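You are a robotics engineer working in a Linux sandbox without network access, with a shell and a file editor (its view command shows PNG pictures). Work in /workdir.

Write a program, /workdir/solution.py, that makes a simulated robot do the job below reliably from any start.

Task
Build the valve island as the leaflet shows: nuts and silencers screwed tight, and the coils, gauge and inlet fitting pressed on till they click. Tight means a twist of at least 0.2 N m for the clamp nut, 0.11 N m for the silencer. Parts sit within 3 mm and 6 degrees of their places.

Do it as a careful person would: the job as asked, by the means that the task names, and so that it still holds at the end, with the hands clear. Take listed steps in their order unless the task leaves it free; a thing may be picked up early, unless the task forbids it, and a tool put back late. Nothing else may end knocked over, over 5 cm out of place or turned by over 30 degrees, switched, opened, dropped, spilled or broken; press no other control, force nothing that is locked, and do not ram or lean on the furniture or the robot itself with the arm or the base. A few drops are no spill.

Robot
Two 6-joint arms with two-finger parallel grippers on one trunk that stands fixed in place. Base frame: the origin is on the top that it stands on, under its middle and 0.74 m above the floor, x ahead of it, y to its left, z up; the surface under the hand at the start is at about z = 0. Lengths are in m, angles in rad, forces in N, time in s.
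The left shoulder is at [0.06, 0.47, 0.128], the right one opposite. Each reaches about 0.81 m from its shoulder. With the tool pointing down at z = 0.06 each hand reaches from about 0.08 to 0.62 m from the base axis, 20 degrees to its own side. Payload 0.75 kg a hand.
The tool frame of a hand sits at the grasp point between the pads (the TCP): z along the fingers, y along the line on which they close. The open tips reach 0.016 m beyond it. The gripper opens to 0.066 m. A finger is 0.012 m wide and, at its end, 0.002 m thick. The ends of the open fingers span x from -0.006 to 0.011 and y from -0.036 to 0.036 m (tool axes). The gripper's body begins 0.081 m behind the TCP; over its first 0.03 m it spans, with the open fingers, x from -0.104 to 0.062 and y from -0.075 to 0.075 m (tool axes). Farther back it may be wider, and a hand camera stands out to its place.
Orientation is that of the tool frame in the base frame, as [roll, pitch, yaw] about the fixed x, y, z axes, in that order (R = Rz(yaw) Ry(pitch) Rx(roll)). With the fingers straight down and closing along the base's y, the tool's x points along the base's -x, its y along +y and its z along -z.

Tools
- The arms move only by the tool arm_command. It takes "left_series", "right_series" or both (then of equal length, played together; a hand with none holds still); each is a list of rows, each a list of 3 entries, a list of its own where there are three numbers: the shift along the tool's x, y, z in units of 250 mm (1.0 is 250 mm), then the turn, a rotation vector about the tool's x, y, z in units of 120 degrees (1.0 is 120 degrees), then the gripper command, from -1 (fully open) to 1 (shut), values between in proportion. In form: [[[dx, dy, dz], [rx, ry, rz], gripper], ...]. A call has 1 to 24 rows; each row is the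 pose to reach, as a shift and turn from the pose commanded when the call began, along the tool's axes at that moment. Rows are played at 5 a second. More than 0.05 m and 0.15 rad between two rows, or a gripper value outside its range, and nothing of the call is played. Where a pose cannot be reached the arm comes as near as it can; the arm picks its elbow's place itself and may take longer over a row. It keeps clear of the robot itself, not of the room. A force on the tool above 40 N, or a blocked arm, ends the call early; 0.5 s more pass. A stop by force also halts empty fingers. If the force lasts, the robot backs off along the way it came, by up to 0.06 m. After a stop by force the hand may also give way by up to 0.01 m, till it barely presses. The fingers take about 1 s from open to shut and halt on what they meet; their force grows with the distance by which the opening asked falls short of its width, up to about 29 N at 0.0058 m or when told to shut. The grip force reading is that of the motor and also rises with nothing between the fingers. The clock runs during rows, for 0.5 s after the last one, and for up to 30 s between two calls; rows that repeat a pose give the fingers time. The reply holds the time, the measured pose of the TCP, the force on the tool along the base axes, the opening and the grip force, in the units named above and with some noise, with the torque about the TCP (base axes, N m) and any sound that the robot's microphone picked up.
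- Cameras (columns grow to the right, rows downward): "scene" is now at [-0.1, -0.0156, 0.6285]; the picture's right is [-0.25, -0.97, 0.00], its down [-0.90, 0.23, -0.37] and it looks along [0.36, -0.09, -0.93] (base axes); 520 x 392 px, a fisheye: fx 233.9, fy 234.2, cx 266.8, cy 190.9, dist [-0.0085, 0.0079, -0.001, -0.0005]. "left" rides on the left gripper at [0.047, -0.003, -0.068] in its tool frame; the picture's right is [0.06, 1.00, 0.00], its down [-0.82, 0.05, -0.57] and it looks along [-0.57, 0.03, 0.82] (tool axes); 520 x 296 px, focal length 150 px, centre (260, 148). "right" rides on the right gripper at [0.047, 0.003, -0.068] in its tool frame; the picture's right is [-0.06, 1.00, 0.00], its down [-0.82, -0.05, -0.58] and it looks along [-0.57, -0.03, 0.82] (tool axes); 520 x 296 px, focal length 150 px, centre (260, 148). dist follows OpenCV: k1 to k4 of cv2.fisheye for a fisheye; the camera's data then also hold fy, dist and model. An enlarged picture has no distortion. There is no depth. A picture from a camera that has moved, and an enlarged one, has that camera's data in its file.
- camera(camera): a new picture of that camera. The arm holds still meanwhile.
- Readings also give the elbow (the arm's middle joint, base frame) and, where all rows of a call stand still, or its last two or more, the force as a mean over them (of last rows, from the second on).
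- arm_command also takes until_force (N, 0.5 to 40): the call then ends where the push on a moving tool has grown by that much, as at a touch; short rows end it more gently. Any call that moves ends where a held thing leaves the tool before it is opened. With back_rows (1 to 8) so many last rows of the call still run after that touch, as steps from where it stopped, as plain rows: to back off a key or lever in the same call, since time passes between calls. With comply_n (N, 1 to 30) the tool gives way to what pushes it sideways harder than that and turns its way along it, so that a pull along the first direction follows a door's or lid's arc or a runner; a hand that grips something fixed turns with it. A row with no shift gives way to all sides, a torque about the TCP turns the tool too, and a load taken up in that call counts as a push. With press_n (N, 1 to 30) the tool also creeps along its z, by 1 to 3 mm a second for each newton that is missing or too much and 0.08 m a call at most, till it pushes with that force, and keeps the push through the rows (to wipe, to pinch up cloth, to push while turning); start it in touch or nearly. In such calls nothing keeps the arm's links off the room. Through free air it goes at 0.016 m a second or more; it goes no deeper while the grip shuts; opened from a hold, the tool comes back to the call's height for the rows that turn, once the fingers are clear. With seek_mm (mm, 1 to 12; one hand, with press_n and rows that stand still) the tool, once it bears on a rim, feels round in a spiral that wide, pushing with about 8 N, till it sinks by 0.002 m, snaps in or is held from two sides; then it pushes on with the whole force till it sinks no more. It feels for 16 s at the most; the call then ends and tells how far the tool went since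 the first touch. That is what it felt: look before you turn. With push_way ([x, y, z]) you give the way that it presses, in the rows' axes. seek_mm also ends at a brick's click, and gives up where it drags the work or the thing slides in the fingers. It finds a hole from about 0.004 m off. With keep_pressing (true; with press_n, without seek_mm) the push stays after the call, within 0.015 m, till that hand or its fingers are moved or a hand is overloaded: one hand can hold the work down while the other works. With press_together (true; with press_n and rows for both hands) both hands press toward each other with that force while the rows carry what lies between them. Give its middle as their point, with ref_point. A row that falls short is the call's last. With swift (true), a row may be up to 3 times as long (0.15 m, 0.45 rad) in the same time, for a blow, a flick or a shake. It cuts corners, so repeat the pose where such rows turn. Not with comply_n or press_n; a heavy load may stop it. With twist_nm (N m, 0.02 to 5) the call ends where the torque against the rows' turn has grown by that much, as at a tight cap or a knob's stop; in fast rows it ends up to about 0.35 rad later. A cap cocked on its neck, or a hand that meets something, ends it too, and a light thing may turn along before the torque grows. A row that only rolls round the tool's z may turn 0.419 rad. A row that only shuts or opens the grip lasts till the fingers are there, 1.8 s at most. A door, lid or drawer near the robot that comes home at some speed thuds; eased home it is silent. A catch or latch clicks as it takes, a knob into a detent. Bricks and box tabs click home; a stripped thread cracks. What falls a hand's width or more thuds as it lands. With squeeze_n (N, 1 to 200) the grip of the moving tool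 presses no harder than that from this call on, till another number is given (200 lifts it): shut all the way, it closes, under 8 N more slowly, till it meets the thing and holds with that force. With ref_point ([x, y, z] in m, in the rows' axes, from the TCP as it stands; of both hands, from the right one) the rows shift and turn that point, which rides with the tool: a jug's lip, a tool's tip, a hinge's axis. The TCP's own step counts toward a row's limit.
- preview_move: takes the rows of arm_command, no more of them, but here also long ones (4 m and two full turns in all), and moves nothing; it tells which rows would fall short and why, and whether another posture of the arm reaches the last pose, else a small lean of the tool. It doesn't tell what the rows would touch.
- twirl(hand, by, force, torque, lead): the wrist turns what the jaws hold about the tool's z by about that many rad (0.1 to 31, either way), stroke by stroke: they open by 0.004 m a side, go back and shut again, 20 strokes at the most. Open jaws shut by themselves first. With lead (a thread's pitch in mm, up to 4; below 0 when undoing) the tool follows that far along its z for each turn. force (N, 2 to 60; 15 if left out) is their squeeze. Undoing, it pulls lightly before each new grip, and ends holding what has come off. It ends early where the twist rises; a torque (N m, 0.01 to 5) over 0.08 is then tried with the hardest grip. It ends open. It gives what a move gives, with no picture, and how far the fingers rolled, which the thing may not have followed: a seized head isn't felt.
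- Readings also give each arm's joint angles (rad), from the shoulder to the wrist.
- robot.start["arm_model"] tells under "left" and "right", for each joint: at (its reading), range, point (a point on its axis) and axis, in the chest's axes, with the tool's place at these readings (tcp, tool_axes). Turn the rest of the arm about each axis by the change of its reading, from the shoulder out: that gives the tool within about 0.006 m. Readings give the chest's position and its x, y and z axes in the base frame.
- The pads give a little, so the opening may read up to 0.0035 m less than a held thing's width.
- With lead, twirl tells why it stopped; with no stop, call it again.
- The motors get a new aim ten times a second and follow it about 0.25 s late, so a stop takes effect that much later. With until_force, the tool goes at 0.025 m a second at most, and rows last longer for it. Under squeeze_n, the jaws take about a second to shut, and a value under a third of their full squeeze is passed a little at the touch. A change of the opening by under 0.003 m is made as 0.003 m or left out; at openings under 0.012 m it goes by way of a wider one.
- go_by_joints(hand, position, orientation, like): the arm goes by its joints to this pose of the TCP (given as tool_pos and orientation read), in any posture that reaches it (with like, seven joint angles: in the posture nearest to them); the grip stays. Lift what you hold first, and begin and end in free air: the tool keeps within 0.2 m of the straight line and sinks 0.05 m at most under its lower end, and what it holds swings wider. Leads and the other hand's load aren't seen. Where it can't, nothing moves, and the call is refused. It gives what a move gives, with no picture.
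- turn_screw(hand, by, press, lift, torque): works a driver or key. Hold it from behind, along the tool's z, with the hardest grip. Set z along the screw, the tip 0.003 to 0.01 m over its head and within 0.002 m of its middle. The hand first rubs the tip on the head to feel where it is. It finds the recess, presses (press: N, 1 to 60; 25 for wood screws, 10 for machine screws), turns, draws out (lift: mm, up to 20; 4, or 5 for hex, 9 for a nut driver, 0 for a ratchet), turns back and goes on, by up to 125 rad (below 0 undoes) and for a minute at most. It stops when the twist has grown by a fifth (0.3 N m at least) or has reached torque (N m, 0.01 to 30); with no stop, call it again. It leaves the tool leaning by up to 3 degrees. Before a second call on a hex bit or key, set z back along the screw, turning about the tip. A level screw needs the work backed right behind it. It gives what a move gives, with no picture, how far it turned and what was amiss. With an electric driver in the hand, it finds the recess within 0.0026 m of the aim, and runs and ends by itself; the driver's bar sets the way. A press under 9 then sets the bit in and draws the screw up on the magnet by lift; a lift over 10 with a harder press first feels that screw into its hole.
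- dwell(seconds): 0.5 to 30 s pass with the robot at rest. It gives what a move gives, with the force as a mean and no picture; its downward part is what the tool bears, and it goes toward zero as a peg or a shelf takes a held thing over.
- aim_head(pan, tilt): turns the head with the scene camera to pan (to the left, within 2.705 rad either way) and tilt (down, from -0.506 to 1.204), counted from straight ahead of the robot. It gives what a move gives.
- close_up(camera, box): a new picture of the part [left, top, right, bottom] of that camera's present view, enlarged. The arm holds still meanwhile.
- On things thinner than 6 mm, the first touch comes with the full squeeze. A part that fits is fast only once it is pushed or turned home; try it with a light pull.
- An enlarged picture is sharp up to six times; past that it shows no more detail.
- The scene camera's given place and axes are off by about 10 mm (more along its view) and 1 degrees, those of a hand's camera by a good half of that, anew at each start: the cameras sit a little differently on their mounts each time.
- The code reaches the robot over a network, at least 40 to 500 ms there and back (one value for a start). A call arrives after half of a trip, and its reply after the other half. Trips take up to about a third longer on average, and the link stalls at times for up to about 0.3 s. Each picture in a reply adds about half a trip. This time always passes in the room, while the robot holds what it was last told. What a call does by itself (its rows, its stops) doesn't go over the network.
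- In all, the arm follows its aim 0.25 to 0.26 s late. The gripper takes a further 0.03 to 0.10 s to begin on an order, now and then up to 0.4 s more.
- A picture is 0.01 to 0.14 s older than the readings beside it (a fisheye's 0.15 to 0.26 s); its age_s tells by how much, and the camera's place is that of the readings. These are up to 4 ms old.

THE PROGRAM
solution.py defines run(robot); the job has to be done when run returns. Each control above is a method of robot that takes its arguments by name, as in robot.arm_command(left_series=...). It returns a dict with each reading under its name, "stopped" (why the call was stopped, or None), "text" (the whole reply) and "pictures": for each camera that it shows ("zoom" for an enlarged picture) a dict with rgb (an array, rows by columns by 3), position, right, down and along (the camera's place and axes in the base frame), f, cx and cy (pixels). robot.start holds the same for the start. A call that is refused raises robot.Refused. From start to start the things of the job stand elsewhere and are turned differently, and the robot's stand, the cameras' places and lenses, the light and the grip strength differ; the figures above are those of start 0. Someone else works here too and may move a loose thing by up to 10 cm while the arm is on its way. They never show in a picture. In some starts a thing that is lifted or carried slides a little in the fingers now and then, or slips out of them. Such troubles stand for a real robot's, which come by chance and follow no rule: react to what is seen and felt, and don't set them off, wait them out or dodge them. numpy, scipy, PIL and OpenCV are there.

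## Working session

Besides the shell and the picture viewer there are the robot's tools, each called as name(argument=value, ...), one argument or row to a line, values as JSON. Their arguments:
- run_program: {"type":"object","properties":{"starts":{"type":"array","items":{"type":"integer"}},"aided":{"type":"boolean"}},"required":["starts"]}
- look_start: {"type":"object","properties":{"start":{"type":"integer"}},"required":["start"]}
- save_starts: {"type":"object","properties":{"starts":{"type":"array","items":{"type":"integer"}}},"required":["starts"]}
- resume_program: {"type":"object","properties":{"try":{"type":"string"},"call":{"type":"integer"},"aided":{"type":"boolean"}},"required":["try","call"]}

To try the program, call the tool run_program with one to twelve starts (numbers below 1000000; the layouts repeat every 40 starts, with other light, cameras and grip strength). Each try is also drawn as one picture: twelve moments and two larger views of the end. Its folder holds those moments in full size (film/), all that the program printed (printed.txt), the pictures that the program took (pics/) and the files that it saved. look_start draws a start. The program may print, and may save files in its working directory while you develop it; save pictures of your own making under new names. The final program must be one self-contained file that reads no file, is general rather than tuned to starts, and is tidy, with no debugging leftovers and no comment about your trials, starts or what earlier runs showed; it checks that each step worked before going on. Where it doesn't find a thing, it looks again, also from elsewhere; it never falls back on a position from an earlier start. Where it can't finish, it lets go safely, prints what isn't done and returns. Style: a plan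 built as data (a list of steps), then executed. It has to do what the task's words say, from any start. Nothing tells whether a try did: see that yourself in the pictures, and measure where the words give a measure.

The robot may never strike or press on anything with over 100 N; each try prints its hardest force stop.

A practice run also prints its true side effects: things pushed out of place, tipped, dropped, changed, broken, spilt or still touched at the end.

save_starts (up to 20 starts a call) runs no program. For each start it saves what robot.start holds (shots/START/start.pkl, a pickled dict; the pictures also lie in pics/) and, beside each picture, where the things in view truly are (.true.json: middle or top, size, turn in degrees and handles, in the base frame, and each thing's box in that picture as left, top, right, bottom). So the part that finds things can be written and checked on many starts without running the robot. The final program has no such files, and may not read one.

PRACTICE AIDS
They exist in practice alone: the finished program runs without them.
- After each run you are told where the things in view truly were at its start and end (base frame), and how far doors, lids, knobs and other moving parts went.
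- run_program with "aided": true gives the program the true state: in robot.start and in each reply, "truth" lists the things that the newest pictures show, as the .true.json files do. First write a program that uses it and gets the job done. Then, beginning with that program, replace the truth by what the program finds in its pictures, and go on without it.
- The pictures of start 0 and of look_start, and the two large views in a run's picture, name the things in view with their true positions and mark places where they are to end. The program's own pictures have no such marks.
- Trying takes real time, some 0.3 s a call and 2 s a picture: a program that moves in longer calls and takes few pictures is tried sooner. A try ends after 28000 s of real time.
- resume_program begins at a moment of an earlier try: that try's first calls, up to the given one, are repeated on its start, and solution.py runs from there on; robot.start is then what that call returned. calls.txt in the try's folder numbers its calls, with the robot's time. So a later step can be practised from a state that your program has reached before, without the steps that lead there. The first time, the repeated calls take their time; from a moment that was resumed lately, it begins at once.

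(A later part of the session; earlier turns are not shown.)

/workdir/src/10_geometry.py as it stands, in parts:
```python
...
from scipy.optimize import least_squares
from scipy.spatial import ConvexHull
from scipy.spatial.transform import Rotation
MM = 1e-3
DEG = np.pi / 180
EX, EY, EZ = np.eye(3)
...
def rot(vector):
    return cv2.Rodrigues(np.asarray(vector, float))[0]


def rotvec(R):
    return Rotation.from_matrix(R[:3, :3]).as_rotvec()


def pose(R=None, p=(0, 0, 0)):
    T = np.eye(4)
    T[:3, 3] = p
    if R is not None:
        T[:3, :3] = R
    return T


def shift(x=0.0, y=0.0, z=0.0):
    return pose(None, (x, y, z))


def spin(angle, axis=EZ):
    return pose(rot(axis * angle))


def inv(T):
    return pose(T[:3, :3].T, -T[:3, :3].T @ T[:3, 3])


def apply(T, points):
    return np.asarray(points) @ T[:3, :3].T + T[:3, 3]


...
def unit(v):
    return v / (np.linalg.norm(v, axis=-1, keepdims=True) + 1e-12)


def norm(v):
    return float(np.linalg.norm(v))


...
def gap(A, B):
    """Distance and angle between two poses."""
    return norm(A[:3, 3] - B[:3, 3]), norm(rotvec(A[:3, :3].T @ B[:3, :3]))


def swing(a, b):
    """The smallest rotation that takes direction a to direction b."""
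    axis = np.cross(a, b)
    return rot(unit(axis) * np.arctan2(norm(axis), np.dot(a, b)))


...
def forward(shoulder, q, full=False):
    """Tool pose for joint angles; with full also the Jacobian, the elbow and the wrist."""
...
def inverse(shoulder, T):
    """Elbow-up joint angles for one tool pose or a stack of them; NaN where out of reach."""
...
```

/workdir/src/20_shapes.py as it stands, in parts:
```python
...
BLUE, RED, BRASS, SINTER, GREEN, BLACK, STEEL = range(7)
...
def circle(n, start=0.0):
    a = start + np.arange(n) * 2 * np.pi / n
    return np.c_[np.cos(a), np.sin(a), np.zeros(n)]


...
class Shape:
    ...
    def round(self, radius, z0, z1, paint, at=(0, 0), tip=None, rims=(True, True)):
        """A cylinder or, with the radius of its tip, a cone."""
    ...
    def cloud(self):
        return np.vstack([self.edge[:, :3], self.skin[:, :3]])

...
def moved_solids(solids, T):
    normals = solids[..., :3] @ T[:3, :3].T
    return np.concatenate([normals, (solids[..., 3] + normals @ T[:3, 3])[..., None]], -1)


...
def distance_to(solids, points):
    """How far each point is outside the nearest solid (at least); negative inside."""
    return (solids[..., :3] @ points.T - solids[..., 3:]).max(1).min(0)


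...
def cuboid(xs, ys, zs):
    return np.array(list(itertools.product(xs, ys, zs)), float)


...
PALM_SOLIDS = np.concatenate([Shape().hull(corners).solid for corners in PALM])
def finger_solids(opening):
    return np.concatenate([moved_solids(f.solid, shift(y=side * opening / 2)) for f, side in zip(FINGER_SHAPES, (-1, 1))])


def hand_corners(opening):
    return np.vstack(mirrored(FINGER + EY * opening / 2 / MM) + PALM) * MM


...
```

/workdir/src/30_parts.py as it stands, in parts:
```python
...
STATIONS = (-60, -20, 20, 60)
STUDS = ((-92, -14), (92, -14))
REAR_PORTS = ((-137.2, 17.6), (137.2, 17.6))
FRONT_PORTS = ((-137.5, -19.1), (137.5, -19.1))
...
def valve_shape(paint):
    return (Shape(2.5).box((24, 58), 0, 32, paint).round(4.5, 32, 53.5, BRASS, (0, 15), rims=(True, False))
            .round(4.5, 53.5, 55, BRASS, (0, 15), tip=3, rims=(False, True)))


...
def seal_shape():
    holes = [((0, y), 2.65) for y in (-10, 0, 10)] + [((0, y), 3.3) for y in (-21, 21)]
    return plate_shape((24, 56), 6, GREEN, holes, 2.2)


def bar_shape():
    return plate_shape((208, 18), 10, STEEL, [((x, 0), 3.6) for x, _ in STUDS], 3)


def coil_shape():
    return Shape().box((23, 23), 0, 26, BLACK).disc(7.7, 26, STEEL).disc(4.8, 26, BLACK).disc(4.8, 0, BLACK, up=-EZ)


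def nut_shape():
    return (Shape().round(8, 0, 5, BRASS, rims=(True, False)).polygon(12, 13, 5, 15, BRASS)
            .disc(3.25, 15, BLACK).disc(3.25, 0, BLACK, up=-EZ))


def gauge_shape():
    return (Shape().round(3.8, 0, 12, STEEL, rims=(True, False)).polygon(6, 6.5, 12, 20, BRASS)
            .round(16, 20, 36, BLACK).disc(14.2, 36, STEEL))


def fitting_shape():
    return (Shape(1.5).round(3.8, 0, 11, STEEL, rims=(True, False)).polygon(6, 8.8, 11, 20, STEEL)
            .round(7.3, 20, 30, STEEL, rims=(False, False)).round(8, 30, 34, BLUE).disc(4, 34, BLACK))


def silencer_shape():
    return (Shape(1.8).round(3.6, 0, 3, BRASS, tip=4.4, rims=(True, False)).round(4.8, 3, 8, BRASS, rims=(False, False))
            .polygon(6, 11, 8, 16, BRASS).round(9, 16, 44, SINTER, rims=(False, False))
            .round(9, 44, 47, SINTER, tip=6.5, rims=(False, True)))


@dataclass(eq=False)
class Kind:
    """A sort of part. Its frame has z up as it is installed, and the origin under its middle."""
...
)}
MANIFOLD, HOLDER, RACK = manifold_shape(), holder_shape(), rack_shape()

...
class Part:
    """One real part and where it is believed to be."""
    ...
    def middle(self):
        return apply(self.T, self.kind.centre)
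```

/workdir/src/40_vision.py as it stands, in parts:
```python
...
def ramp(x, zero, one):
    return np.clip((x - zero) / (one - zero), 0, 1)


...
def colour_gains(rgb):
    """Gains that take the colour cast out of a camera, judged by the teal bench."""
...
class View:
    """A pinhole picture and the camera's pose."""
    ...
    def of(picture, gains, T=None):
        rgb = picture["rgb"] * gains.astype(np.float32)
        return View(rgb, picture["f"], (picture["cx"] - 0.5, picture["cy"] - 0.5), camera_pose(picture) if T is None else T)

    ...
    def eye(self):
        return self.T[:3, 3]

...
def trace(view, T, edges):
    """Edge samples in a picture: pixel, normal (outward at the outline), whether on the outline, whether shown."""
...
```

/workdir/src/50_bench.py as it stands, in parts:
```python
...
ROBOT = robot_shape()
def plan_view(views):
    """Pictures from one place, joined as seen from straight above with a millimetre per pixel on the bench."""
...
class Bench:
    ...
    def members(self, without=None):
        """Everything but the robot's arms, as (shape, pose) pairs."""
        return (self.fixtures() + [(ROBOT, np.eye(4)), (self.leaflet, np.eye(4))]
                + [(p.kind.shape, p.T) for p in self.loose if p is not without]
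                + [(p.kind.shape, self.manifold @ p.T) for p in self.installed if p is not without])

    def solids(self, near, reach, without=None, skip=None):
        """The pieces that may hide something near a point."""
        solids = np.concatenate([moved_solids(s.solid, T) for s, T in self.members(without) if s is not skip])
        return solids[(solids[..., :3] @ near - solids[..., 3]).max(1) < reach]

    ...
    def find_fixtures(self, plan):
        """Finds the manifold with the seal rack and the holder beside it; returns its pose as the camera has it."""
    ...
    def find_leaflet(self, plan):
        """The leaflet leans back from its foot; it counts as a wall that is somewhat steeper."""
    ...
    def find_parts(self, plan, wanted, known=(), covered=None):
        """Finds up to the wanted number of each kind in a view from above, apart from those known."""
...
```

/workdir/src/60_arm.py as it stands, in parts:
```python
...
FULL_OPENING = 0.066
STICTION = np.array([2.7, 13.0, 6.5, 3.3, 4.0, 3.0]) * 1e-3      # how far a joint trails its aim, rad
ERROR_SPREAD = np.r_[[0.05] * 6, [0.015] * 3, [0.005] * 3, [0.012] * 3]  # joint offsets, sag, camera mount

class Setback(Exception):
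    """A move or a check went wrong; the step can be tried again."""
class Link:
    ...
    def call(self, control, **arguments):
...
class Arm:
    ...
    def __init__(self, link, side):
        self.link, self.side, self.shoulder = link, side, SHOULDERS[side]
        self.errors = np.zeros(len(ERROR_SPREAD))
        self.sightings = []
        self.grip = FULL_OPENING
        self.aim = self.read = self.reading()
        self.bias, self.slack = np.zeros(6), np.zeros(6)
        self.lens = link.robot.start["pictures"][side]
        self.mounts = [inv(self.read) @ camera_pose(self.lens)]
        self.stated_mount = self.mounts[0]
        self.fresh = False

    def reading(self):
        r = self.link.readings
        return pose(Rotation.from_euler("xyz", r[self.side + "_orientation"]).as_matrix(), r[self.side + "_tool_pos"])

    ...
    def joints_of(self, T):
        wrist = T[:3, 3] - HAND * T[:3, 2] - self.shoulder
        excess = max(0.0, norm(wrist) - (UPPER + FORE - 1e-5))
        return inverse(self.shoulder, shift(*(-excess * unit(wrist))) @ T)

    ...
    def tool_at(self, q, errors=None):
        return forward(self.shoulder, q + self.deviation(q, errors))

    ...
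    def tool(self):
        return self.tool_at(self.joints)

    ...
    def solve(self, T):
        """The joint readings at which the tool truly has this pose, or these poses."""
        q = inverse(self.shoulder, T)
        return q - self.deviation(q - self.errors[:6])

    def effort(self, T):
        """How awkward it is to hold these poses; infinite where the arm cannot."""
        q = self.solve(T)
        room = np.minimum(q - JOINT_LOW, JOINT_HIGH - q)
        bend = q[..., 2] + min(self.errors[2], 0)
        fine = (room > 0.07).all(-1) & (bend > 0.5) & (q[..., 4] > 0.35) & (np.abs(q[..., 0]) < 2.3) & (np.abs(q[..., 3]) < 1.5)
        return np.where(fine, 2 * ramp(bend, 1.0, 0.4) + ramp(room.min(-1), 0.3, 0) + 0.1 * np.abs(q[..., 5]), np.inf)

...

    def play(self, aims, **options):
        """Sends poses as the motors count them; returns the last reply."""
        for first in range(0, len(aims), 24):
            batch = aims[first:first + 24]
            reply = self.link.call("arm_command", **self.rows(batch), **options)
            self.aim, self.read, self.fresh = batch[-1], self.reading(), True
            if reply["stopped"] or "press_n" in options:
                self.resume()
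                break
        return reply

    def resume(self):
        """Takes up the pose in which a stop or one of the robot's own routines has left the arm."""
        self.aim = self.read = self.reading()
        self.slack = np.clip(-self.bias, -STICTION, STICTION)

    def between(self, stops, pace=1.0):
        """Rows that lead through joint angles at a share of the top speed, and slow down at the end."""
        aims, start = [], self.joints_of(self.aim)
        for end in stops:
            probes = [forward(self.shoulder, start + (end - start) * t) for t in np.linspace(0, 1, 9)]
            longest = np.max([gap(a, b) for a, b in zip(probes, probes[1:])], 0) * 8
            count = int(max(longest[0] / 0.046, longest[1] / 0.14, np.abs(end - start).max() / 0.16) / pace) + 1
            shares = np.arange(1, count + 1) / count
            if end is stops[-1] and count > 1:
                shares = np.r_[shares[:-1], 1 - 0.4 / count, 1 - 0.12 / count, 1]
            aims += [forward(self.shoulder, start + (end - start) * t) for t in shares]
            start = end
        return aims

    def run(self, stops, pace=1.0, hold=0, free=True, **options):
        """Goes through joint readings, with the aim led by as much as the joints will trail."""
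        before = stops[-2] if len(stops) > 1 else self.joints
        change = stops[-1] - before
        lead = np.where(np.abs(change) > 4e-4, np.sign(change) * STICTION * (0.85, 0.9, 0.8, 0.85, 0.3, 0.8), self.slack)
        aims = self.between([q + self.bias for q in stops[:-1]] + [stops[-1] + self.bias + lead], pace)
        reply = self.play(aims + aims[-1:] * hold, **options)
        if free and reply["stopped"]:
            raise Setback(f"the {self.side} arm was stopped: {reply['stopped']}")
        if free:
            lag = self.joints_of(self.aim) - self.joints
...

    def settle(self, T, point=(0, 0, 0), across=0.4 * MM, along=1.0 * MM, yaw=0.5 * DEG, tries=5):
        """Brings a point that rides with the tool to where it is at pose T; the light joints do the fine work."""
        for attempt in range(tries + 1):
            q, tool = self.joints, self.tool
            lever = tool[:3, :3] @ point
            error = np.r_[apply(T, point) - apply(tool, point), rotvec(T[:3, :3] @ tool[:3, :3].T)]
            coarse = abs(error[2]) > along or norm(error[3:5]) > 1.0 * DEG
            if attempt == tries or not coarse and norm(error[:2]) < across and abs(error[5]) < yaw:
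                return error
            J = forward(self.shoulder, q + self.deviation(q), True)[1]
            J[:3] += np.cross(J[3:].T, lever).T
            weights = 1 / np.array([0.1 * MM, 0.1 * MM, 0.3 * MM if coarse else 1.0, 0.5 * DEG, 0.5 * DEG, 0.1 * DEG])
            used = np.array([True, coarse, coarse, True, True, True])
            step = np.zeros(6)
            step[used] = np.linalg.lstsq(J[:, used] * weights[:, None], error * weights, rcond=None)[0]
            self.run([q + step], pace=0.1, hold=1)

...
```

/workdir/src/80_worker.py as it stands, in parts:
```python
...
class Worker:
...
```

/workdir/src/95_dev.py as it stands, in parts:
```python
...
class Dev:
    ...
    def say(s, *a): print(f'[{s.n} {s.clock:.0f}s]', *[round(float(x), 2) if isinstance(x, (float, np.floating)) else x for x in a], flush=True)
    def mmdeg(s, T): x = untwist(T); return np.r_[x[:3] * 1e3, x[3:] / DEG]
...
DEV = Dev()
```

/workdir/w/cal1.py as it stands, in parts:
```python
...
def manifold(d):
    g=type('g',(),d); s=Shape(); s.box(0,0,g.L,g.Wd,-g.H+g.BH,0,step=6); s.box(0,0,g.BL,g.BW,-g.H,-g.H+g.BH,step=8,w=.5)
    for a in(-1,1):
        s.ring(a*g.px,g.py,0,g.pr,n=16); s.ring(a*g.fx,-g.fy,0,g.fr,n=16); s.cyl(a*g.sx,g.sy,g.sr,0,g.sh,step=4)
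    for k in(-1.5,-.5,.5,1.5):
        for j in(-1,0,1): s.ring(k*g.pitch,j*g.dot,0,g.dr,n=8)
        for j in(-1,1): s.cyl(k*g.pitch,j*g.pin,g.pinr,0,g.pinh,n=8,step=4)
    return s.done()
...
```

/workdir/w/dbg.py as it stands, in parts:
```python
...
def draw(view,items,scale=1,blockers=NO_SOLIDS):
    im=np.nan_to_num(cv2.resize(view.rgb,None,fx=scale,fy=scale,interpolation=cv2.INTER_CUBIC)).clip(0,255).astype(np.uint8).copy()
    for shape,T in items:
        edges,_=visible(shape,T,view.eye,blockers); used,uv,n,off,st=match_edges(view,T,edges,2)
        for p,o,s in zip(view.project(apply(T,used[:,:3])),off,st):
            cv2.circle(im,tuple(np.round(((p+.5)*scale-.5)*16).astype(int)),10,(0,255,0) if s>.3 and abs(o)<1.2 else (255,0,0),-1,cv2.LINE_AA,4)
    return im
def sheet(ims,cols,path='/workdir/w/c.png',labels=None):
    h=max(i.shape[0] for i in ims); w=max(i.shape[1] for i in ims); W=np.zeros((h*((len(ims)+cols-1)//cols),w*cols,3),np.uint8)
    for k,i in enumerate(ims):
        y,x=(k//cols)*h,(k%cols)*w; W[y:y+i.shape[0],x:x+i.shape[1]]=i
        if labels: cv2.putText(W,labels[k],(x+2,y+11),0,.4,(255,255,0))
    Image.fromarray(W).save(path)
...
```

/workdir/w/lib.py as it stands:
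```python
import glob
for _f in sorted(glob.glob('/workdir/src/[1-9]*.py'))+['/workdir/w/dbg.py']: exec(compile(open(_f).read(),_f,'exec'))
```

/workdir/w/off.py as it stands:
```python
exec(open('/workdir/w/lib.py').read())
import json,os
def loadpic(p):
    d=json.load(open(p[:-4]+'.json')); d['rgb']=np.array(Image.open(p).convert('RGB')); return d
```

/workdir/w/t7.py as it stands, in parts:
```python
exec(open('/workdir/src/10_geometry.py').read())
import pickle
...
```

View /workdir/w/c.png

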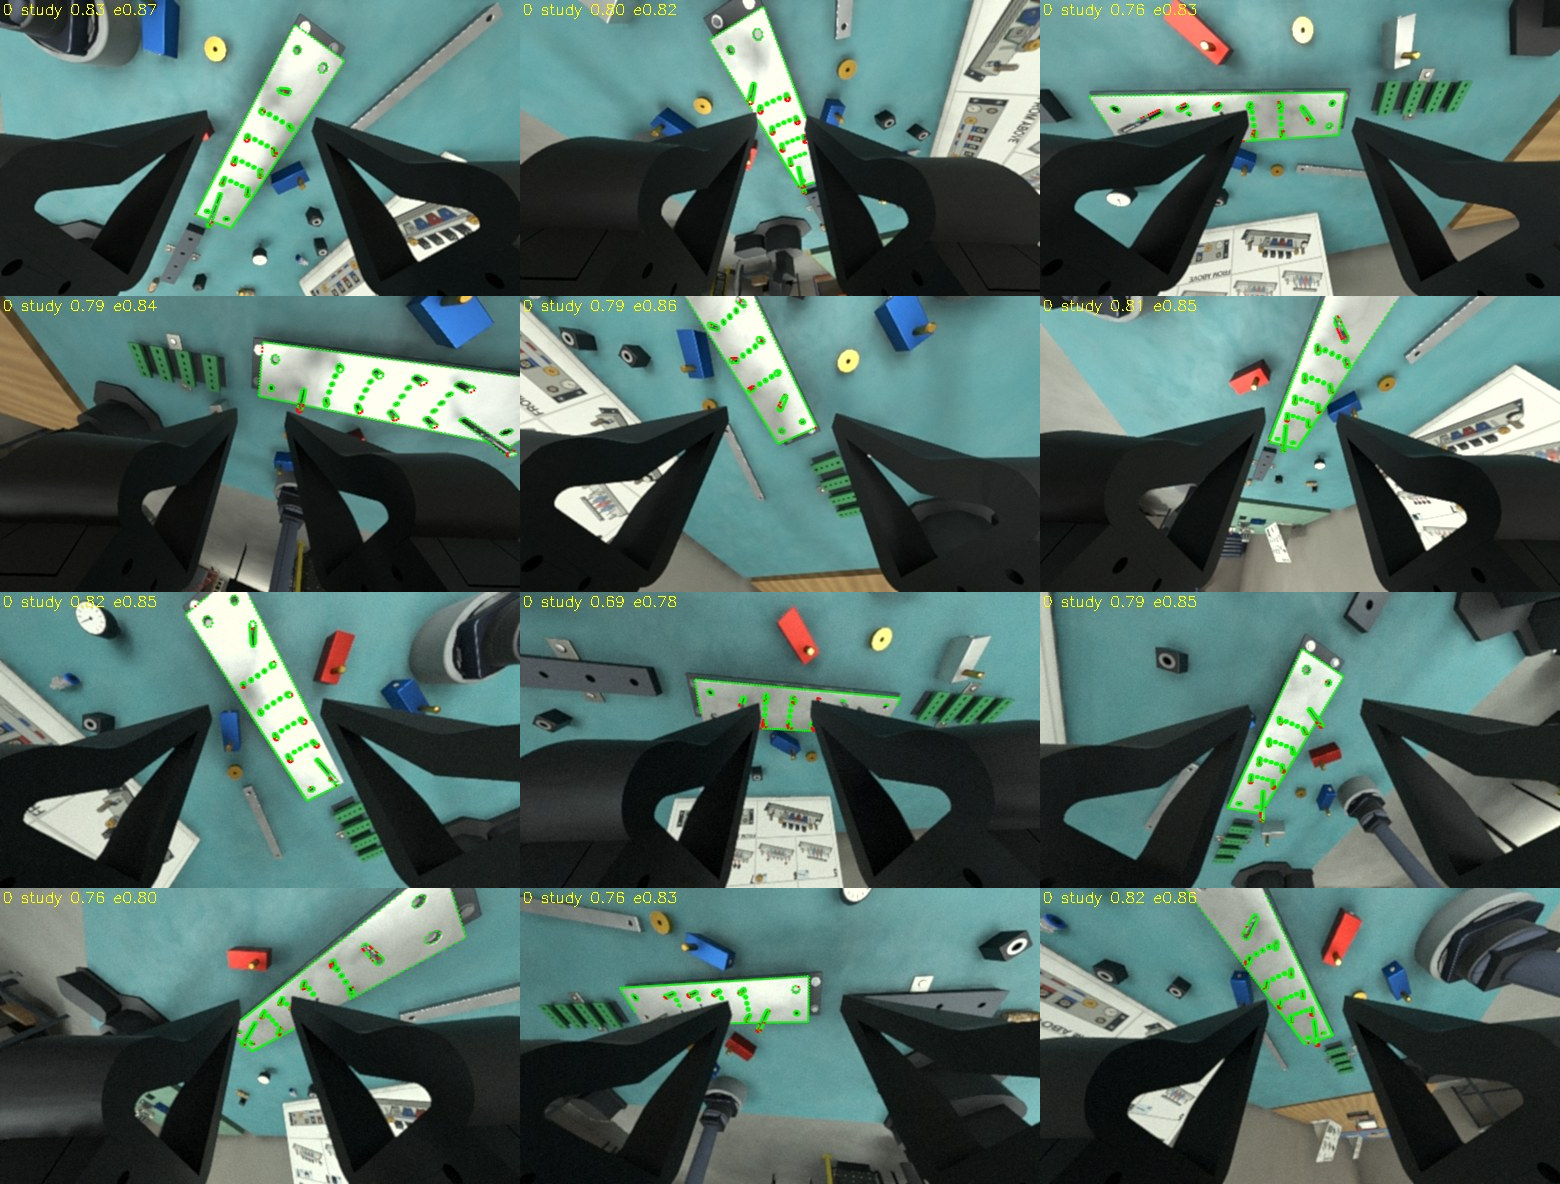

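```bash
cd /workdir && python3 - <<'EOF'
s=open('src/10_geometry.py').read()
s=s.replace("from scipy.spatial import ConvexHull","from scipy.spatial import ConvexHull, cKDTree")
open('src/10_geometry.py','w').write(s)

s=open('src/30_parts.py').read()
old=s[s.index("@dataclass(eq=False)\nclass Kind"):s.index("MANIFOLD, HOLDER, RACK =")]
new='''def pinches(points, axes, width, depths, cost=0.0):
    """Ways to hold a part: a point of it between the pads, the closing axis, the width, the point's z in the tool."""
    return [(np.array(point) * MM, axis, width * MM, depth * MM, cost + 0.1 * i + 0.25 * k)
            for i, point in enumerate(points) for axis in axes for k, depth in enumerate(depths)]


@dataclass(eq=False)
class Kind:
    """A sort of part. Its frame has z up as it is installed, and the origin under its middle."""
    name: str
    shape: Shape
    paint: int          # the colour by which it is first noticed
    rests: list         # directions of its own that may point down when it lies still; the usual one first
    holds: list
    turns: int = 1      # it looks the same after this share of a turn about z
    flips: bool = False  # it is the same upside down

    def __post_init__(self):
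        self.cloud = self.shape.cloud
        self.corners = self.cloud[ConvexHull(self.cloud).vertices]
        self.centre = EZ * self.cloud[:, 2].max() / 2
        self.radius = np.linalg.norm(self.corners - self.centre, axis=1).max()
        self.area = self.shape.skin[self.shape.skin[:, 7] == self.paint, 6].sum() / 6
        flips = [np.eye(4)] + [pose(rot(EX * np.pi), 2 * self.centre)] * self.flips
        self.symmetries = [spin(2 * np.pi * k / self.turns) @ F for F in flips for k in range(self.turns)]

    def resting(self, down, yaw, spot):
        """Its pose when it rests with that direction down and its middle over the spot."""
        down = unit(np.asarray(down, float))
        R = rot(EZ * yaw) @ (rot(EX * np.pi) if down[2] > 0.999 else swing(down, -EZ))
        height = ((self.corners - self.centre) @ down).max()
        return pose(R, np.asarray(spot) + EZ * height - R @ self.centre)

    def nearest(self, T, to):
        """Of the poses that look like T, the one turned least from another."""
        return max((T @ S for S in self.symmetries), key=lambda U: np.trace(U[:3, :3].T @ to[:3, :3]))


ALL_ROUND = circle(12)[:6]
VALVE_RESTS = [-EZ, EX, -EX, EY, -EY, (0, -0.49, 0.87)]
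VALVE_HOLDS = (pinches([(0, y, 22) for y in (0, 7, -7, 14)], [EX], 24, (4, 11))
               + pinches([(0, 0, 22)], [EY], 58, (4, 11), 1.5) + pinches([(0, -12, 16)], [EZ], 32, (7, 11), 1.0))
KINDS = {k.name: k for k in (
    Kind("blue valve", valve_shape(BLUE), BLUE, VALVE_RESTS, VALVE_HOLDS),
    Kind("red valve", valve_shape(RED), RED, VALVE_RESTS, VALVE_HOLDS),
    Kind("silver valve", valve_shape(STEEL), STEEL, VALVE_RESTS, VALVE_HOLDS),
    Kind("seal plate", seal_shape(), GREEN, [-EZ, EX],
         pinches([(0, y, 3) for y in (0, 8, -8, 15, -15)], [EX], 24, (13.2,)) + pinches([(0, 0, 3)], [EY], 56, (13.2,), 1.5)
         + pinches([(0, 0, 3)], [EZ], 6, (7,), 1.0), 2, True),
    Kind("clamp bar", bar_shape(), STEEL, [-EZ, EY],
         pinches([(x, 0, 5) for x in (0, 12, -12, 38, -38)], [EY], 18, (11.8, 13.5)) + pinches([(0, 0, 5)], [EZ], 10, (9,), 1.0), 2, True),
    Kind("clamp nut", nut_shape(), BRASS, [-EZ, EZ, circle(12, np.pi / 12)[0]],
         pinches([(0, 0, 10)], circle(12, np.pi / 12)[:6], 25.1, (8.5, 12)), 12),
    Kind("coil", coil_shape(), BLACK, [-EZ, EZ, EX], pinches([(0, 0, 17), (0, 0, 10)], [EX, EY], 23, (5, 10)), 4),
    Kind("silencer", silencer_shape(), SINTER, [EY + 0.02 * EZ, EZ], pinches([(0, 0, 33)], ALL_ROUND, 18, (4, 8, 11)), 6),
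    Kind("gauge", gauge_shape(), BLACK, [-EZ, EZ, EY, (0, 0.85, -0.52)], pinches([(0, 0, 28)], ALL_ROUND, 32, (6, 10)), 24),
    Kind("inlet fitting", fitting_shape(), BLUE, [EY - 0.03 * EZ, -EZ, EZ], pinches([(0, 0, 27)], ALL_ROUND, 15.5, (7, 10, 12)), 6),
)}
'''
s=s.replace(old,new)
s+='''

@dataclass(frozen=True)
class Step:
    """A part to install: its seat on the manifold (mm), the way it slides to it, and how it is made fast."""
    part: str
    seat: tuple
    slide: float
    finish: str = "lay"     # "lay", "press" or "screw"
    torque: float = 0.0     # the least twist that counts as tight
    in_port: bool = False   # it can stand in its port while the hand takes a new hold

    @property
    def kind(self):
        return KINDS[self.part]

    @property
    def T(self):
        return shift(*np.multiply(self.seat, MM))


PLAN = (
    [Step("silencer", (*port, -8), 8, "screw", 0.11, in_port=True) for port in REAR_PORTS]
    + [Step("seal plate", (x, 0, 0), 16.3) for x in STATIONS]
    + [Step(f"{colour} valve", (x, 0, 6), 10.3) for colour, x in zip(("blue", "red", "blue", "silver"), STATIONS)]
    + [Step("clamp bar", (0, -14, 38), 22)]
    + [Step("clamp nut", (*stud, 48), 12, "screw", 0.2) for stud in STUDS]
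    + [Step("coil", (x, 15, 38), 23, "press") for x in STATIONS]
    + [Step("gauge", (*FRONT_PORTS[0], -12), 12, "press", in_port=True),
       Step("inlet fitting", (*FRONT_PORTS[1], -11), 11, "press", in_port=True)]
)
'''
open('src/30_parts.py','w').write(s)

s=open('src/60_arm.py').read()
s=s.replace("        self.bias, self.slack = np.zeros(6), np.zeros(6)\n","        self.slack = np.zeros(6)\n")
old=s[s.index("    def play(self"):s.index("    def settle(self")]
new='''    def play(self, aims, **options):
        """Sends poses as the motors count them; returns the last reply."""
        for first in range(0, len(aims), 24):
            batch = aims[first:first + 24]
            reply = self.link.call("arm_command", **self.rows(batch), **options)
            self.aim, self.read, self.fresh = batch[-1], self.reading(), True
            if reply["stopped"] or "press_n" in options or "out of reach" in reply["text"]:
                self.resume()
                break
        return reply

    def resume(self):
        """Takes up the pose in which a stop or one of the robot's own routines has left the arm."""
        self.aim = self.read = self.reading()
        self.slack = np.zeros(6)

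    def between(self, stops, pace):
        """Rows that lead through joint angles at a share of the top speed, and slow down at the end."""
        aims, start = [], self.joints_of(self.aim)
        for end in stops:
            probes = [forward(self.shoulder, start + (end - start) * t) for t in np.linspace(0, 1, 5)]
            longest = np.max([gap(a, b) for a, b in zip(probes, probes[1:])], 0) * 4
            count = int(max(longest[0] / 0.046, longest[1] / 0.138, np.abs(end - start).max() / 0.16) / pace) + 1
            shares = np.arange(1, count + 1) / count
            if end is stops[-1] and longest[0] / count > 5 * MM:
                shares = np.r_[shares[:-1], 1 - 0.4 / count, 1 - 0.12 / count, 1]
            aims += [forward(self.shoulder, start + (end - start) * t) for t in shares]
            start = end
        return aims

    def run(self, stops, pace=1.0, hold=0, free=True, **options):
        """Goes through joint readings, with the aim led by as much as the joints will trail."""
        led, before, lead = [], self.joints, self.slack
        for q in stops:
            change, before = q - before, q
            lead = np.where(np.abs(change) > 4e-4, np.sign(change) * STICTION * LEAD_SHARE, lead)
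            led.append(q + lead)
        aims = self.between(led, pace)
        reply = self.play(aims + aims[-1:] * hold, **options)
        if reply["stopped"] and free:
            raise Setback(f"the {self.side} arm was stopped: {reply['stopped']}")
        if free:
            far = (np.abs(change) > 3 * STICTION) & (np.arange(6) != 4) & (self.aim is aims[-1])
            lag = np.clip(self.joints_of(self.aim) - self.joints, -STICTION, STICTION)
            self.slack = np.where(far, np.sign(change) * STICTION, lag)
            self.aim = forward(self.shoulder, self.joints + self.slack)
        return reply

    def straight(self, start, end):
        """Joint readings along a straight line of the tool; the first step is short, to take up the slack."""
        distance, angle = gap(start, end)
        count = int(max(distance / 0.035, angle / 0.3)) + 1
        shares = np.arange(1, count + 1) / count
        turn = rotvec(start[:3, :3].T @ end[:3, :3])
        stops = [self.solve(pose(start[:3, :3] @ rot(turn * t), start[:3, 3] + (end - start)[:3, 3] * t))
                 for t in (np.r_[1.5 * MM / distance, shares] if distance > 4 * MM else shares)]
        if np.isnan(stops).any():
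            raise Setback(f"the {self.side} arm cannot reach there")
        return stops

    def line(self, T, pace=0.5, **options):
        return self.run(self.straight(self.tool, T), pace, **options)

'''
s=s.replace(old,new)
s=s.replace("ERROR_SPREAD =","LEAD_SHARE = np.array([0.85, 0.9, 0.8, 0.85, 0.3, 0.8])\nERROR_SPREAD =",1)
open('src/60_arm.py','w').write(s)
EOF
cat > src/70_planning.py <<'EOF'


# ---------------------------------------------------------------- choosing holds and ways

LOOK_HEIGHT, TRAVEL_HEIGHT = 0.06, 0.12
REGRASP_COST = 6.0


class Grasps:
    """All tool poses, in the frame of a part, in which the hand can hold it."""

    def __init__(self, kind):
        rows = []
        for point, axis, width, depth, cost in kind.holds:
            zero = -EZ if abs(axis[2]) < 0.5 else EX
            for y, angle in itertools.product((axis, -axis), np.arange(24) * 15 * DEG):
                z = rot(axis * angle) @ zero
                R = np.c_[np.cross(y, z), y, z]
                T = pose(R, point - R @ (0.003 * (z[2] > -0.99), 0, depth))
                if distance_to(PALM_SOLIDS, apply(inv(T), kind.corners)).min() > 0.005:
                    rows.append((T, width, cost))
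        self.T, self.width, self.cost = (np.array(column) for column in zip(*rows))
        self.slant = np.arccos(np.clip(-self.T[:, 2, 2], -1, 1))


GRASPS = {kind: Grasps(kind) for kind in KINDS.values()}


@dataclass(eq=False)
class Spot:
    """A pose for a part, on the bench or, where it slides into place, on the manifold."""
    T: np.ndarray
    slide: float = 0.0
    final: bool = False


@dataclass
class Hop:
    """One pick and place."""
    arm: Arm
    grasp: np.ndarray
    width: float
    spot: Spot
    cost: float


class Surroundings:
    """What a hand must keep clear of."""

    def __init__(self, bench, without=None):
        self.bench, self.without = bench, without
        self.cloud = bench.cloud(without)
        self.tree = cKDTree(self.cloud)
        self.solids = np.concatenate([moved_solids(s.solid, T) for s, T in bench.members(without)])
        self.tall = np.concatenate([bench.leaflet.solid, ROBOT.solid])

    def finger_room(self, T, opening):
        """How much room the fingers have; their tips may come close to what is under them."""
        tips = apply(T, hand_corners(opening)[np.r_[0:4, 12:16]])
        if min(tips[:, 2].min(), distance_to(self.solids, tips).min()) < 0:
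            return -1.0
        near = self.cloud[self.tree.query_ball_point(apply(T, (0, 0, -0.03)), 0.085)]
        local = apply(inv(shift(z=2.5 * MM) @ T), near)
        return distance_to(finger_solids(opening), local).min() if len(near) else 1.0

    def palm_room(self, T):
        near = self.cloud[self.tree.query_ball_point(apply(T, (0, 0, -0.13)), 0.14)]
        lowest = apply(T, hand_corners(0)[24:])[:, 2].min()
        return min(lowest, distance_to(PALM_SOLIDS, apply(inv(T), near)).min() if len(near) else 1.0)

    def arm_room(self, arm, T):
        _, _, elbow, wrist = forward(arm.shoulder, inverse(arm.shoulder, T), True)
        return distance_to(self.tall, np.linspace(wrist, elbow, 6)).min() - 0.04

    def crowding(self, arm, T, width):
        """The cost of coming down to a pose with the fingers a little wider than the width."""
        fingers = self.finger_room(T, min(width + 0.006, FULL_OPENING))
        if fingers < 1 * MM:
            return np.inf
        body = min(self.palm_room(T), self.palm_room(shift(z=LOOK_HEIGHT) @ T), self.arm_room(arm, T))
        return np.inf if body < 0.004 else 1.5 * ramp(body, 0.015, 0.004) + 0.5 * ramp(fingers, 0.003, 0.001)

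    def widest(self, T, width):
        """The widest useful opening for which there is room."""
        openings = [min(width + 2 * margin * MM, FULL_OPENING) for margin in (9, 7, 5, 4, 3)]
        return next((o for o in openings if self.finger_room(T, o) > 2.5 * MM), openings[-1])

    def free_spots(self, part):
        """Poses in which the part may be put down for a new hold."""
        kind, flat = part.kind, cKDTree(self.cloud[self.cloud[:, 2] < 0.2, :2])
        grid = cuboid(np.arange(0.09, 0.52, 0.015), np.arange(-0.36, 0.37, 0.015), (0,))
        room = flat.query(grid[:, :2])[0]
        merit, spots = np.minimum(room, kind.radius + 0.035) - 0.02 * np.abs(grid[:, 1]), []
        for _ in range(8):
            at = grid[merit.argmax()]
            merit[np.linalg.norm(grid - at, axis=1) < 0.08] = -1
            for down, yaw in itertools.product(kind.rests[:3], np.arange(12) * 30 * DEG):
                T = kind.resting(down, yaw, at)
                if flat.query(apply(T, kind.cloud[::5])[:, :2])[0].min() > 0.014:
                    spots.append(Spot(T))
        return spots


def reach_costs(arms, grasps, spot, most_slant=np.pi):
    """For each arm and grasp, how awkward it is to hold the part at a spot, apart from obstacles."""
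    T = spot.T @ grasps.T
    lean, roll = np.arccos(np.clip(-T[:, 2, 2], -1, 1)), np.abs(T[:, 2, 1])
    costs = np.full((len(arms), len(T)), np.inf)
    use = (lean < 62 * DEG) & (roll < 0.3) & (grasps.slant <= most_slant)
    for row, arm in zip(costs, arms):
        row[use] = (np.maximum(arm.effort(T[use]), arm.effort(shift(z=spot.slide + 0.04) @ T[use]))
                    + 1.2 * lean[use] ** 2 + 0.6 * lean[use] + 3 * roll[use] + grasps.cost[use] / 2)
    return costs.ravel()


def cheapest_way(costs, finals):
    """The cheapest chain of (spot, hold) pairs from spot 0 to one of the next so many; the rest are way stations."""
    goal = costs[1:1 + finals]
    levels = [(goal.min(0), 1 + goal.argmin(0), None)]
    stations = costs[1 + finals:]
    for _ in range(3 if len(stations) else 0):
        onward = stations + levels[-1][0]
        via = stations + (onward.min(1) + REGRASP_COST)[:, None]
        levels.append((via.min(0), 1 + finals + via.argmin(0), onward.argmin(1)))
    totals = np.array([costs[0] + level[0] for level in levels])
    depth, hold = np.unravel_index(totals.argmin(), totals.shape)
    total, chain = totals[depth, hold], [(0, hold)]
    for _, spots, next_holds in levels[depth::-1]:
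        chain.append((spots[hold], hold))
        if next_holds is not None:
            spot, hold = spots[hold], next_holds[spots[hold] - 1 - finals]
            chain.append((spot, hold))
    return total, chain


def plan_hop(arms, bench, part, step, banned=()):
    """The first pick and place on the best way that takes a part to its seat."""
    grasps, around, seat = GRASPS[part.kind], Surroundings(bench, part), bench.manifold @ step.T
    most_slant = {"lay": 31, "press": 1, "screw": 1}[step.finish] * DEG
    finals = [Spot(seat @ S, step.slide * MM, True) for S in part.kind.symmetries]
    spots = [Spot(part.T)] + finals
    costs = np.array([reach_costs(arms, grasps, spot, most_slant if spot.final else np.pi) for spot in spots])
    checked, direct = set(), True
    while True:
        total, chain = cheapest_way(costs, len(finals))
        if direct and total > REGRASP_COST:
            stations = around.free_spots(part)
            if step.in_port:
                stations += [Spot(shift(z=0.004) @ seat @ spin(k * 15 * DEG), step.slide * MM) for k in range(24)]
            spots, direct = spots + stations, False
            costs = np.vstack([costs] + [reach_costs(arms, grasps, s) + 1.5 * (s.slide == 0) for s in stations])
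            continue
        if not np.isfinite(total):
            raise Setback(f"no hand can bring the {part.kind.name} to its place")
        news = [link for link in chain if link not in checked]
        for index, hold in news:
            arm, k = arms[hold // len(grasps.T)], hold % len(grasps.T)
            T = spots[index].T @ grasps.T[k]
            refused = any(who is arm and gap(T, U)[0] < 0.02 and gap(T, U)[1] < 20 * DEG for who, U in banned)
            costs[index, hold] += 8 * refused + around.crowding(arm, T, grasps.width[k])
            checked.add((index, hold))
        if not news:
            arm, k = divmod(chain[0][1], len(grasps.T))
            DEV.say("hop", part.kind.name, arms[arm].side, "cost", total, "legs", len(chain) // 2, "slant", grasps.slant[k] / DEG, "checked", len(checked), DEV.mmdeg(part.T), "->", DEV.mmdeg(spots[chain[1][0]].T))  #dev
            return Hop(arms[arm], grasps.T[k], grasps.width[k], spots[chain[1][0]], total)


def safe_way(arm, around, goal, load):
    """Joint readings that lead up, across and down to a pose; load holds points that ride with the tool."""
    points = np.vstack([hand_corners(FULL_OPENING), load])

    def raised(T):
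        T = shift(z=max(0.0, TRAVEL_HEIGHT - apply(T, points)[:, 2].min())) @ T
        for _ in range(25):
            outward = unit((T[:3, 3] - arm.shoulder) * (1, 1, 0))
            if np.isnan(arm.solve(T)).any() or arm.solve(T)[2] < 0.45:
                T = pose(rot(np.cross(outward, EZ) * 3 * DEG) @ T[:3, :3], T[:3, 3] + EZ * MM)
            elif distance_to(around.bench.leaflet.solid, apply(T, points)).min(initial=1) < 0.012:
                T = shift(*(0.01 * EZ - 0.012 * outward)) @ T
            else:
                break
        return T

    start = arm.tool
    if norm((start - goal)[:2, 3]) < 0.015 and gap(start, goal)[1] < 12 * DEG:
        return arm.straight(start, goal)
    up, down = raised(start), raised(goal)
    a, b = arm.solve(up), arm.solve(down)
    count = int(max(np.abs(b - a).max() / 0.3, gap(up, down)[0] / 0.085)) + 1
    across = [arm.solve(raised(arm.tool_at(a + (b - a) * k / count))) for k in range(1, count + 1)]
    if np.isnan(across).any():
        raise Setback(f"there is no way there for the {arm.side} arm")
    return arm.straight(start, up) + across + (arm.straight(down, goal) if gap(down, goal)[0] > MM else [])
EOF
python3 - <<'EOF'
s=open('/workdir/src/20_shapes.py').read()
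s=s.replace("    return (solids[..., :3] @ points.T - solids[..., 3:]).max(1).min(0)","    return (solids[..., :3] @ points.T - solids[..., 3:]).max(1).min(0, initial=1.0)")
open('/workdir/src/20_shapes.py','w').write(s)
s=open('/workdir/src/70_planning.py').read()
s=s.replace(".min(initial=1) <",".min() <")
open('/workdir/src/70_planning.py','w').write(s)
EOF
cat > w/p1.py <<'EOF'
exec(open('/workdir/w/off.py').read())
class R: start=pickle.load(open('/workdir/shots/1/start.pkl','rb'))
print({k.name:len(g.T) for k,g in GRASPS.items()})
for s in map(int,sys.argv[1:]):
    L=pickle.load(open(f'/workdir/runs/006_start{s}/log.pkl','rb')); t=time.time()
    g=colour_gains(L[0]['pic']['rgb']); plan=plan_view([View.of(e['pic'],g) for e in L[1:]]); w=Worker(R); b=w.bench; b.find_fixtures(plan); b.find_leaflet(plan)
    want={k:sum(st.kind is k for st in PLAN) for k in KINDS.values()}
    b.loose=b.find_parts(plan,want); print(s,len(b.loose),time.time()-t,mmdeg(b.manifold))
    for p in b.loose: p.T[2,3]-=apply(p.T,p.kind.corners)[:,2].min()-(.014 if p.kind.name=='seal plate' else 0)
    for st in PLAN:
        ps=[p for p in b.loose if p.kind is st.kind]
        if not ps: print('missing',st.part); continue
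        t=time.time(); p=ps[0]
        try:
            for k in range(4):
                h=plan_hop(w.arms,b,p,st); p.T=h.spot.T
                if h.spot.final: break
        except Setback as e: print(e)
        b.loose.remove(p); b.installed.append(Part(p.kind,st.T)); print('    t %.1f'%(time.time()-t))
EOF
export OMP_NUM_THREADS=1 OPENBLAS_NUM_THREADS=1; python3 w/p1.py 15 2>&1 | cut -c1-220
```

```text
{'blue valve': 576, 'red valve': 576, 'silver valve': 576, 'seal plate': 336, 'clamp bar': 384, 'clamp nut': 576, 'coil': 384, 'silencer': 864, 'gauge': 576, 'inlet fitting': 864}
15 17 15.542533874511719 [195.01 -46.63  30.     0.     0.    91.23]
no hand can bring the silencer to its place
    t 1.7
no hand can bring the silencer to its place
    t 1.5
[0 0s] hop seal plate right cost 0.52 legs 1 slant 0.0 checked 11 [ 217.75 -333.08   14.64    1.58   -0.24   90.51] -> [ 196.31 -106.62   30.      0.      0.     91.23]
    t 0.0
[0 0s] hop seal plate right cost 0.27 legs 1 slant 0.0 checked 2 [ 217.42 -286.14   14.69    1.6     0.01   90.67] -> [195.44 -66.63  30.     0.     0.    91.23]
    t 0.0
[0 0s] hop seal plate right cost 0.24 legs 1 slant 0.0 checked 2 [ 218.24 -380.34   14.75    1.66    0.16   90.47] -> [194.58 -26.64  30.     0.     0.    91.23]
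    t 0.0
[0 0s] hop seal plate right cost 0.41 legs 1 slant 0.0 checked 9 [ 226.01 -435.72   14.18   -0.21   -0.32   93.63] -> [193.72  13.35  30.     0.     0.    91.23]
    t 0.0
[0 0s] hop blue valve right cost 0.82 legs 1 slant 0.0 checked 32 [ 257.47 -147.31    0.28    1.42   -0.31  177.03] -> [ 196.31 -106.62   36.      0.      0.     91.23]
    t 0.1
[0 0s] hop red valve right cost 0.5 legs 1 slant 0.0 checked 8 [ 310.35 -429.06    0.63   -2.09    0.78  108.51] -> [195.44 -66.63  36.     0.     0.    91.23]
    t 0.0
[0 0s] hop blue valve right cost 0.46 legs 1 slant 0.0 checked 4 [ 360.84 -124.46    0.61    1.08   -0.81   32.97] -> [194.58 -26.64  36.     0.     0.    91.23]
    t 0.0
no hand can bring the silver valve to its place
    t 2.4
[0 0s] hop clamp bar left cost 0.49 legs 1 slant 0.0 checked 2 [251.24 116.83   1.59   0.65   1.78  87.63] -> [209.01 -46.33  68.     0.     0.    91.23]
    t 0.0
[0 0s] hop clamp nut right cost 0.04 legs 1 slant 0.0 checked 2 [  29.08 -173.38    0.04    0.17   -0.26   -8.09] -> [ 210.99 -138.31   78.      0.      0.    -28.77]
    t 0.0
missing clamp nut
[0 0s] hop coil left cost 9.43 legs 2 slant 0.0 checked 52 [243.1  407.65   0.12   0.45  -0.27  78.32] -> [105. -60.  -0.   0.   0.  60.]
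[0 0s] hop coil right cost 0.29 legs 1 slant 0.0 checked 11 [105. -60.  -0.   0.   0.  60.] -> [ 181.31 -106.94   68.      0.      0.    -88.77]
    t 1.0
[0 0s] hop coil right cost 0.21 legs 1 slant 0.0 checked 5 [338.36 -21.25   0.18  -0.05  -0.75  22.28] -> [180.45 -66.95  68.     0.     0.     1.23]
    t 0.0
[0 0s] hop coil left cost 0.23 legs 1 slant 0.0 checked 6 [355.99 107.37   0.23  -0.11  -0.88  59.01] -> [179.58 -26.96  68.     0.     0.     1.23]
    t 0.0
[0 0s] hop coil left cost 0.17 legs 1 slant 0.0 checked 5 [50.63 84.75  0.15  0.57 -0.16 81.44] -> [ 178.72   13.03   68.     -0.     -0.   -178.77]
    t 0.0
[0 0s] hop gauge left cost 9.26 legs 2 slant 0.0 checked 428 [361.26 324.41   0.04   0.45  -0.31   1.21] -> [300.   0.  -0.   0.   0. -30.]
[0 0s] hop gauge right cost 0.22 legs 1 slant 0.0 checked 82 [300.   0.  -0.   0.   0. -30.] -> [ 217.07 -183.69   18.      0.      0.     46.23]
    t 4.4
missing inlet fitting
```

```bash
cd /workdir && cat > w/p2.py <<'EOF'
exec(open('/workdir/w/off.py').read())
class R: start=pickle.load(open('/workdir/shots/1/start.pkl','rb'))
s=15
L=pickle.load(open(f'/workdir/runs/006_start{s}/log.pkl','rb')); t=time.time()
g=colour_gains(L[0]['pic']['rgb']); plan=plan_view([View.of(e['pic'],g) for e in L[1:]]); w=Worker(R); b=w.bench; b.find_fixtures(plan); b.find_leaflet(plan)
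want={k:sum(st.kind is k for st in PLAN) for k in KINDS.values()}
b.loose=b.find_parts(plan,want)
for p in b.loose: p.T[2,3]-=apply(p.T,p.kind.corners)[:,2].min()-(.014 if p.kind.name=='seal plate' else 0)
sheet([draw(plan,b.members())[50:850,100:1460]],1)
for p in b.loose:
    if p.kind.name in('silencer','silver valve'):
        G=GRASPS[p.kind]; c=reach_costs(w.arms,G,Spot(p.T)); a=Surroundings(b,p); idx=np.where(np.isfinite(c))[0]
        print(p.kind.name,p.score,mmdeg(p.T),len(idx))
        ok=[i for i in idx if np.isfinite(a.crowding(w.arms[i//len(G.T)],p.T@G.T[i%len(G.T)],G.width[i%len(G.T)]))]
        print('  ok',len(ok),sorted(set(np.round(G.slant[np.array(ok,int)%len(G.T)]/DEG))))
        for i in idx[:6]:
            T=p.T@G.T[i%len(G.T)]; print('   ',a.finger_room(T,G.width[i%len(G.T)]+.006),a.palm_room(T),a.arm_room(w.arms[i//len(G.T)],T))
EOF
export OMP_NUM_THREADS=1 OPENBLAS_NUM_THREADS=1; python3 w/p2.py 2>&1 | cut -c1-220
```

```text
silencer 0.7055346708220086 [ 122.74  110.02    9.82  -37.63  105.48 -103.53] 66
  ok 0 []
    -1.0 -0.012936087302764687 0.12816497335172686
    -1.0 -0.006310634876168331 0.11495681929511506
    -1.0 0.004598798953161204 0.10587543048524031
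    -1.0 0.009728826902040976 0.11296243909006157
    -1.0 0.021844347299495165 0.10616624712504022
    -1.0 0.030730951826234247 0.09981618227936806
silencer 0.6933802991950188 [133.63 -89.52   9.85 -90.25  14.7  -14.67] 45
  ok 0 []
    -1.0 -0.009642464856672445 0.11325728661494786
    -1.0 0.0013130444597704433 0.09626310373451832
    -1.0 0.016389103436037736 0.10574191147875464
    -1.0 0.02504283151373589 0.11292739011212768
    -1.0 0.01041992480445482 0.09849478254603447
    -1.0 -0.017801408380893585 0.11638857606152683
silver valve 0.5917070782993143 [219.43  11.21  29.01 -89.72  -3.47   3.59] 223
  ok 14 [np.float64(75.0), np.float64(90.0), np.float64(105.0)]
    -1.0 0.021201676528419165 0.1276876837813273
    -1.0 0.01904495419850258 0.1461048929946236
    -1.0 0.013156996315200321 0.13792316205500582
    -1.0 0.01804082333268811 0.12734574748524616
    -1.0 0.007238630223350945 0.12849328098836132
    -1.0 0.013201676528419165 0.12486060106404798
```

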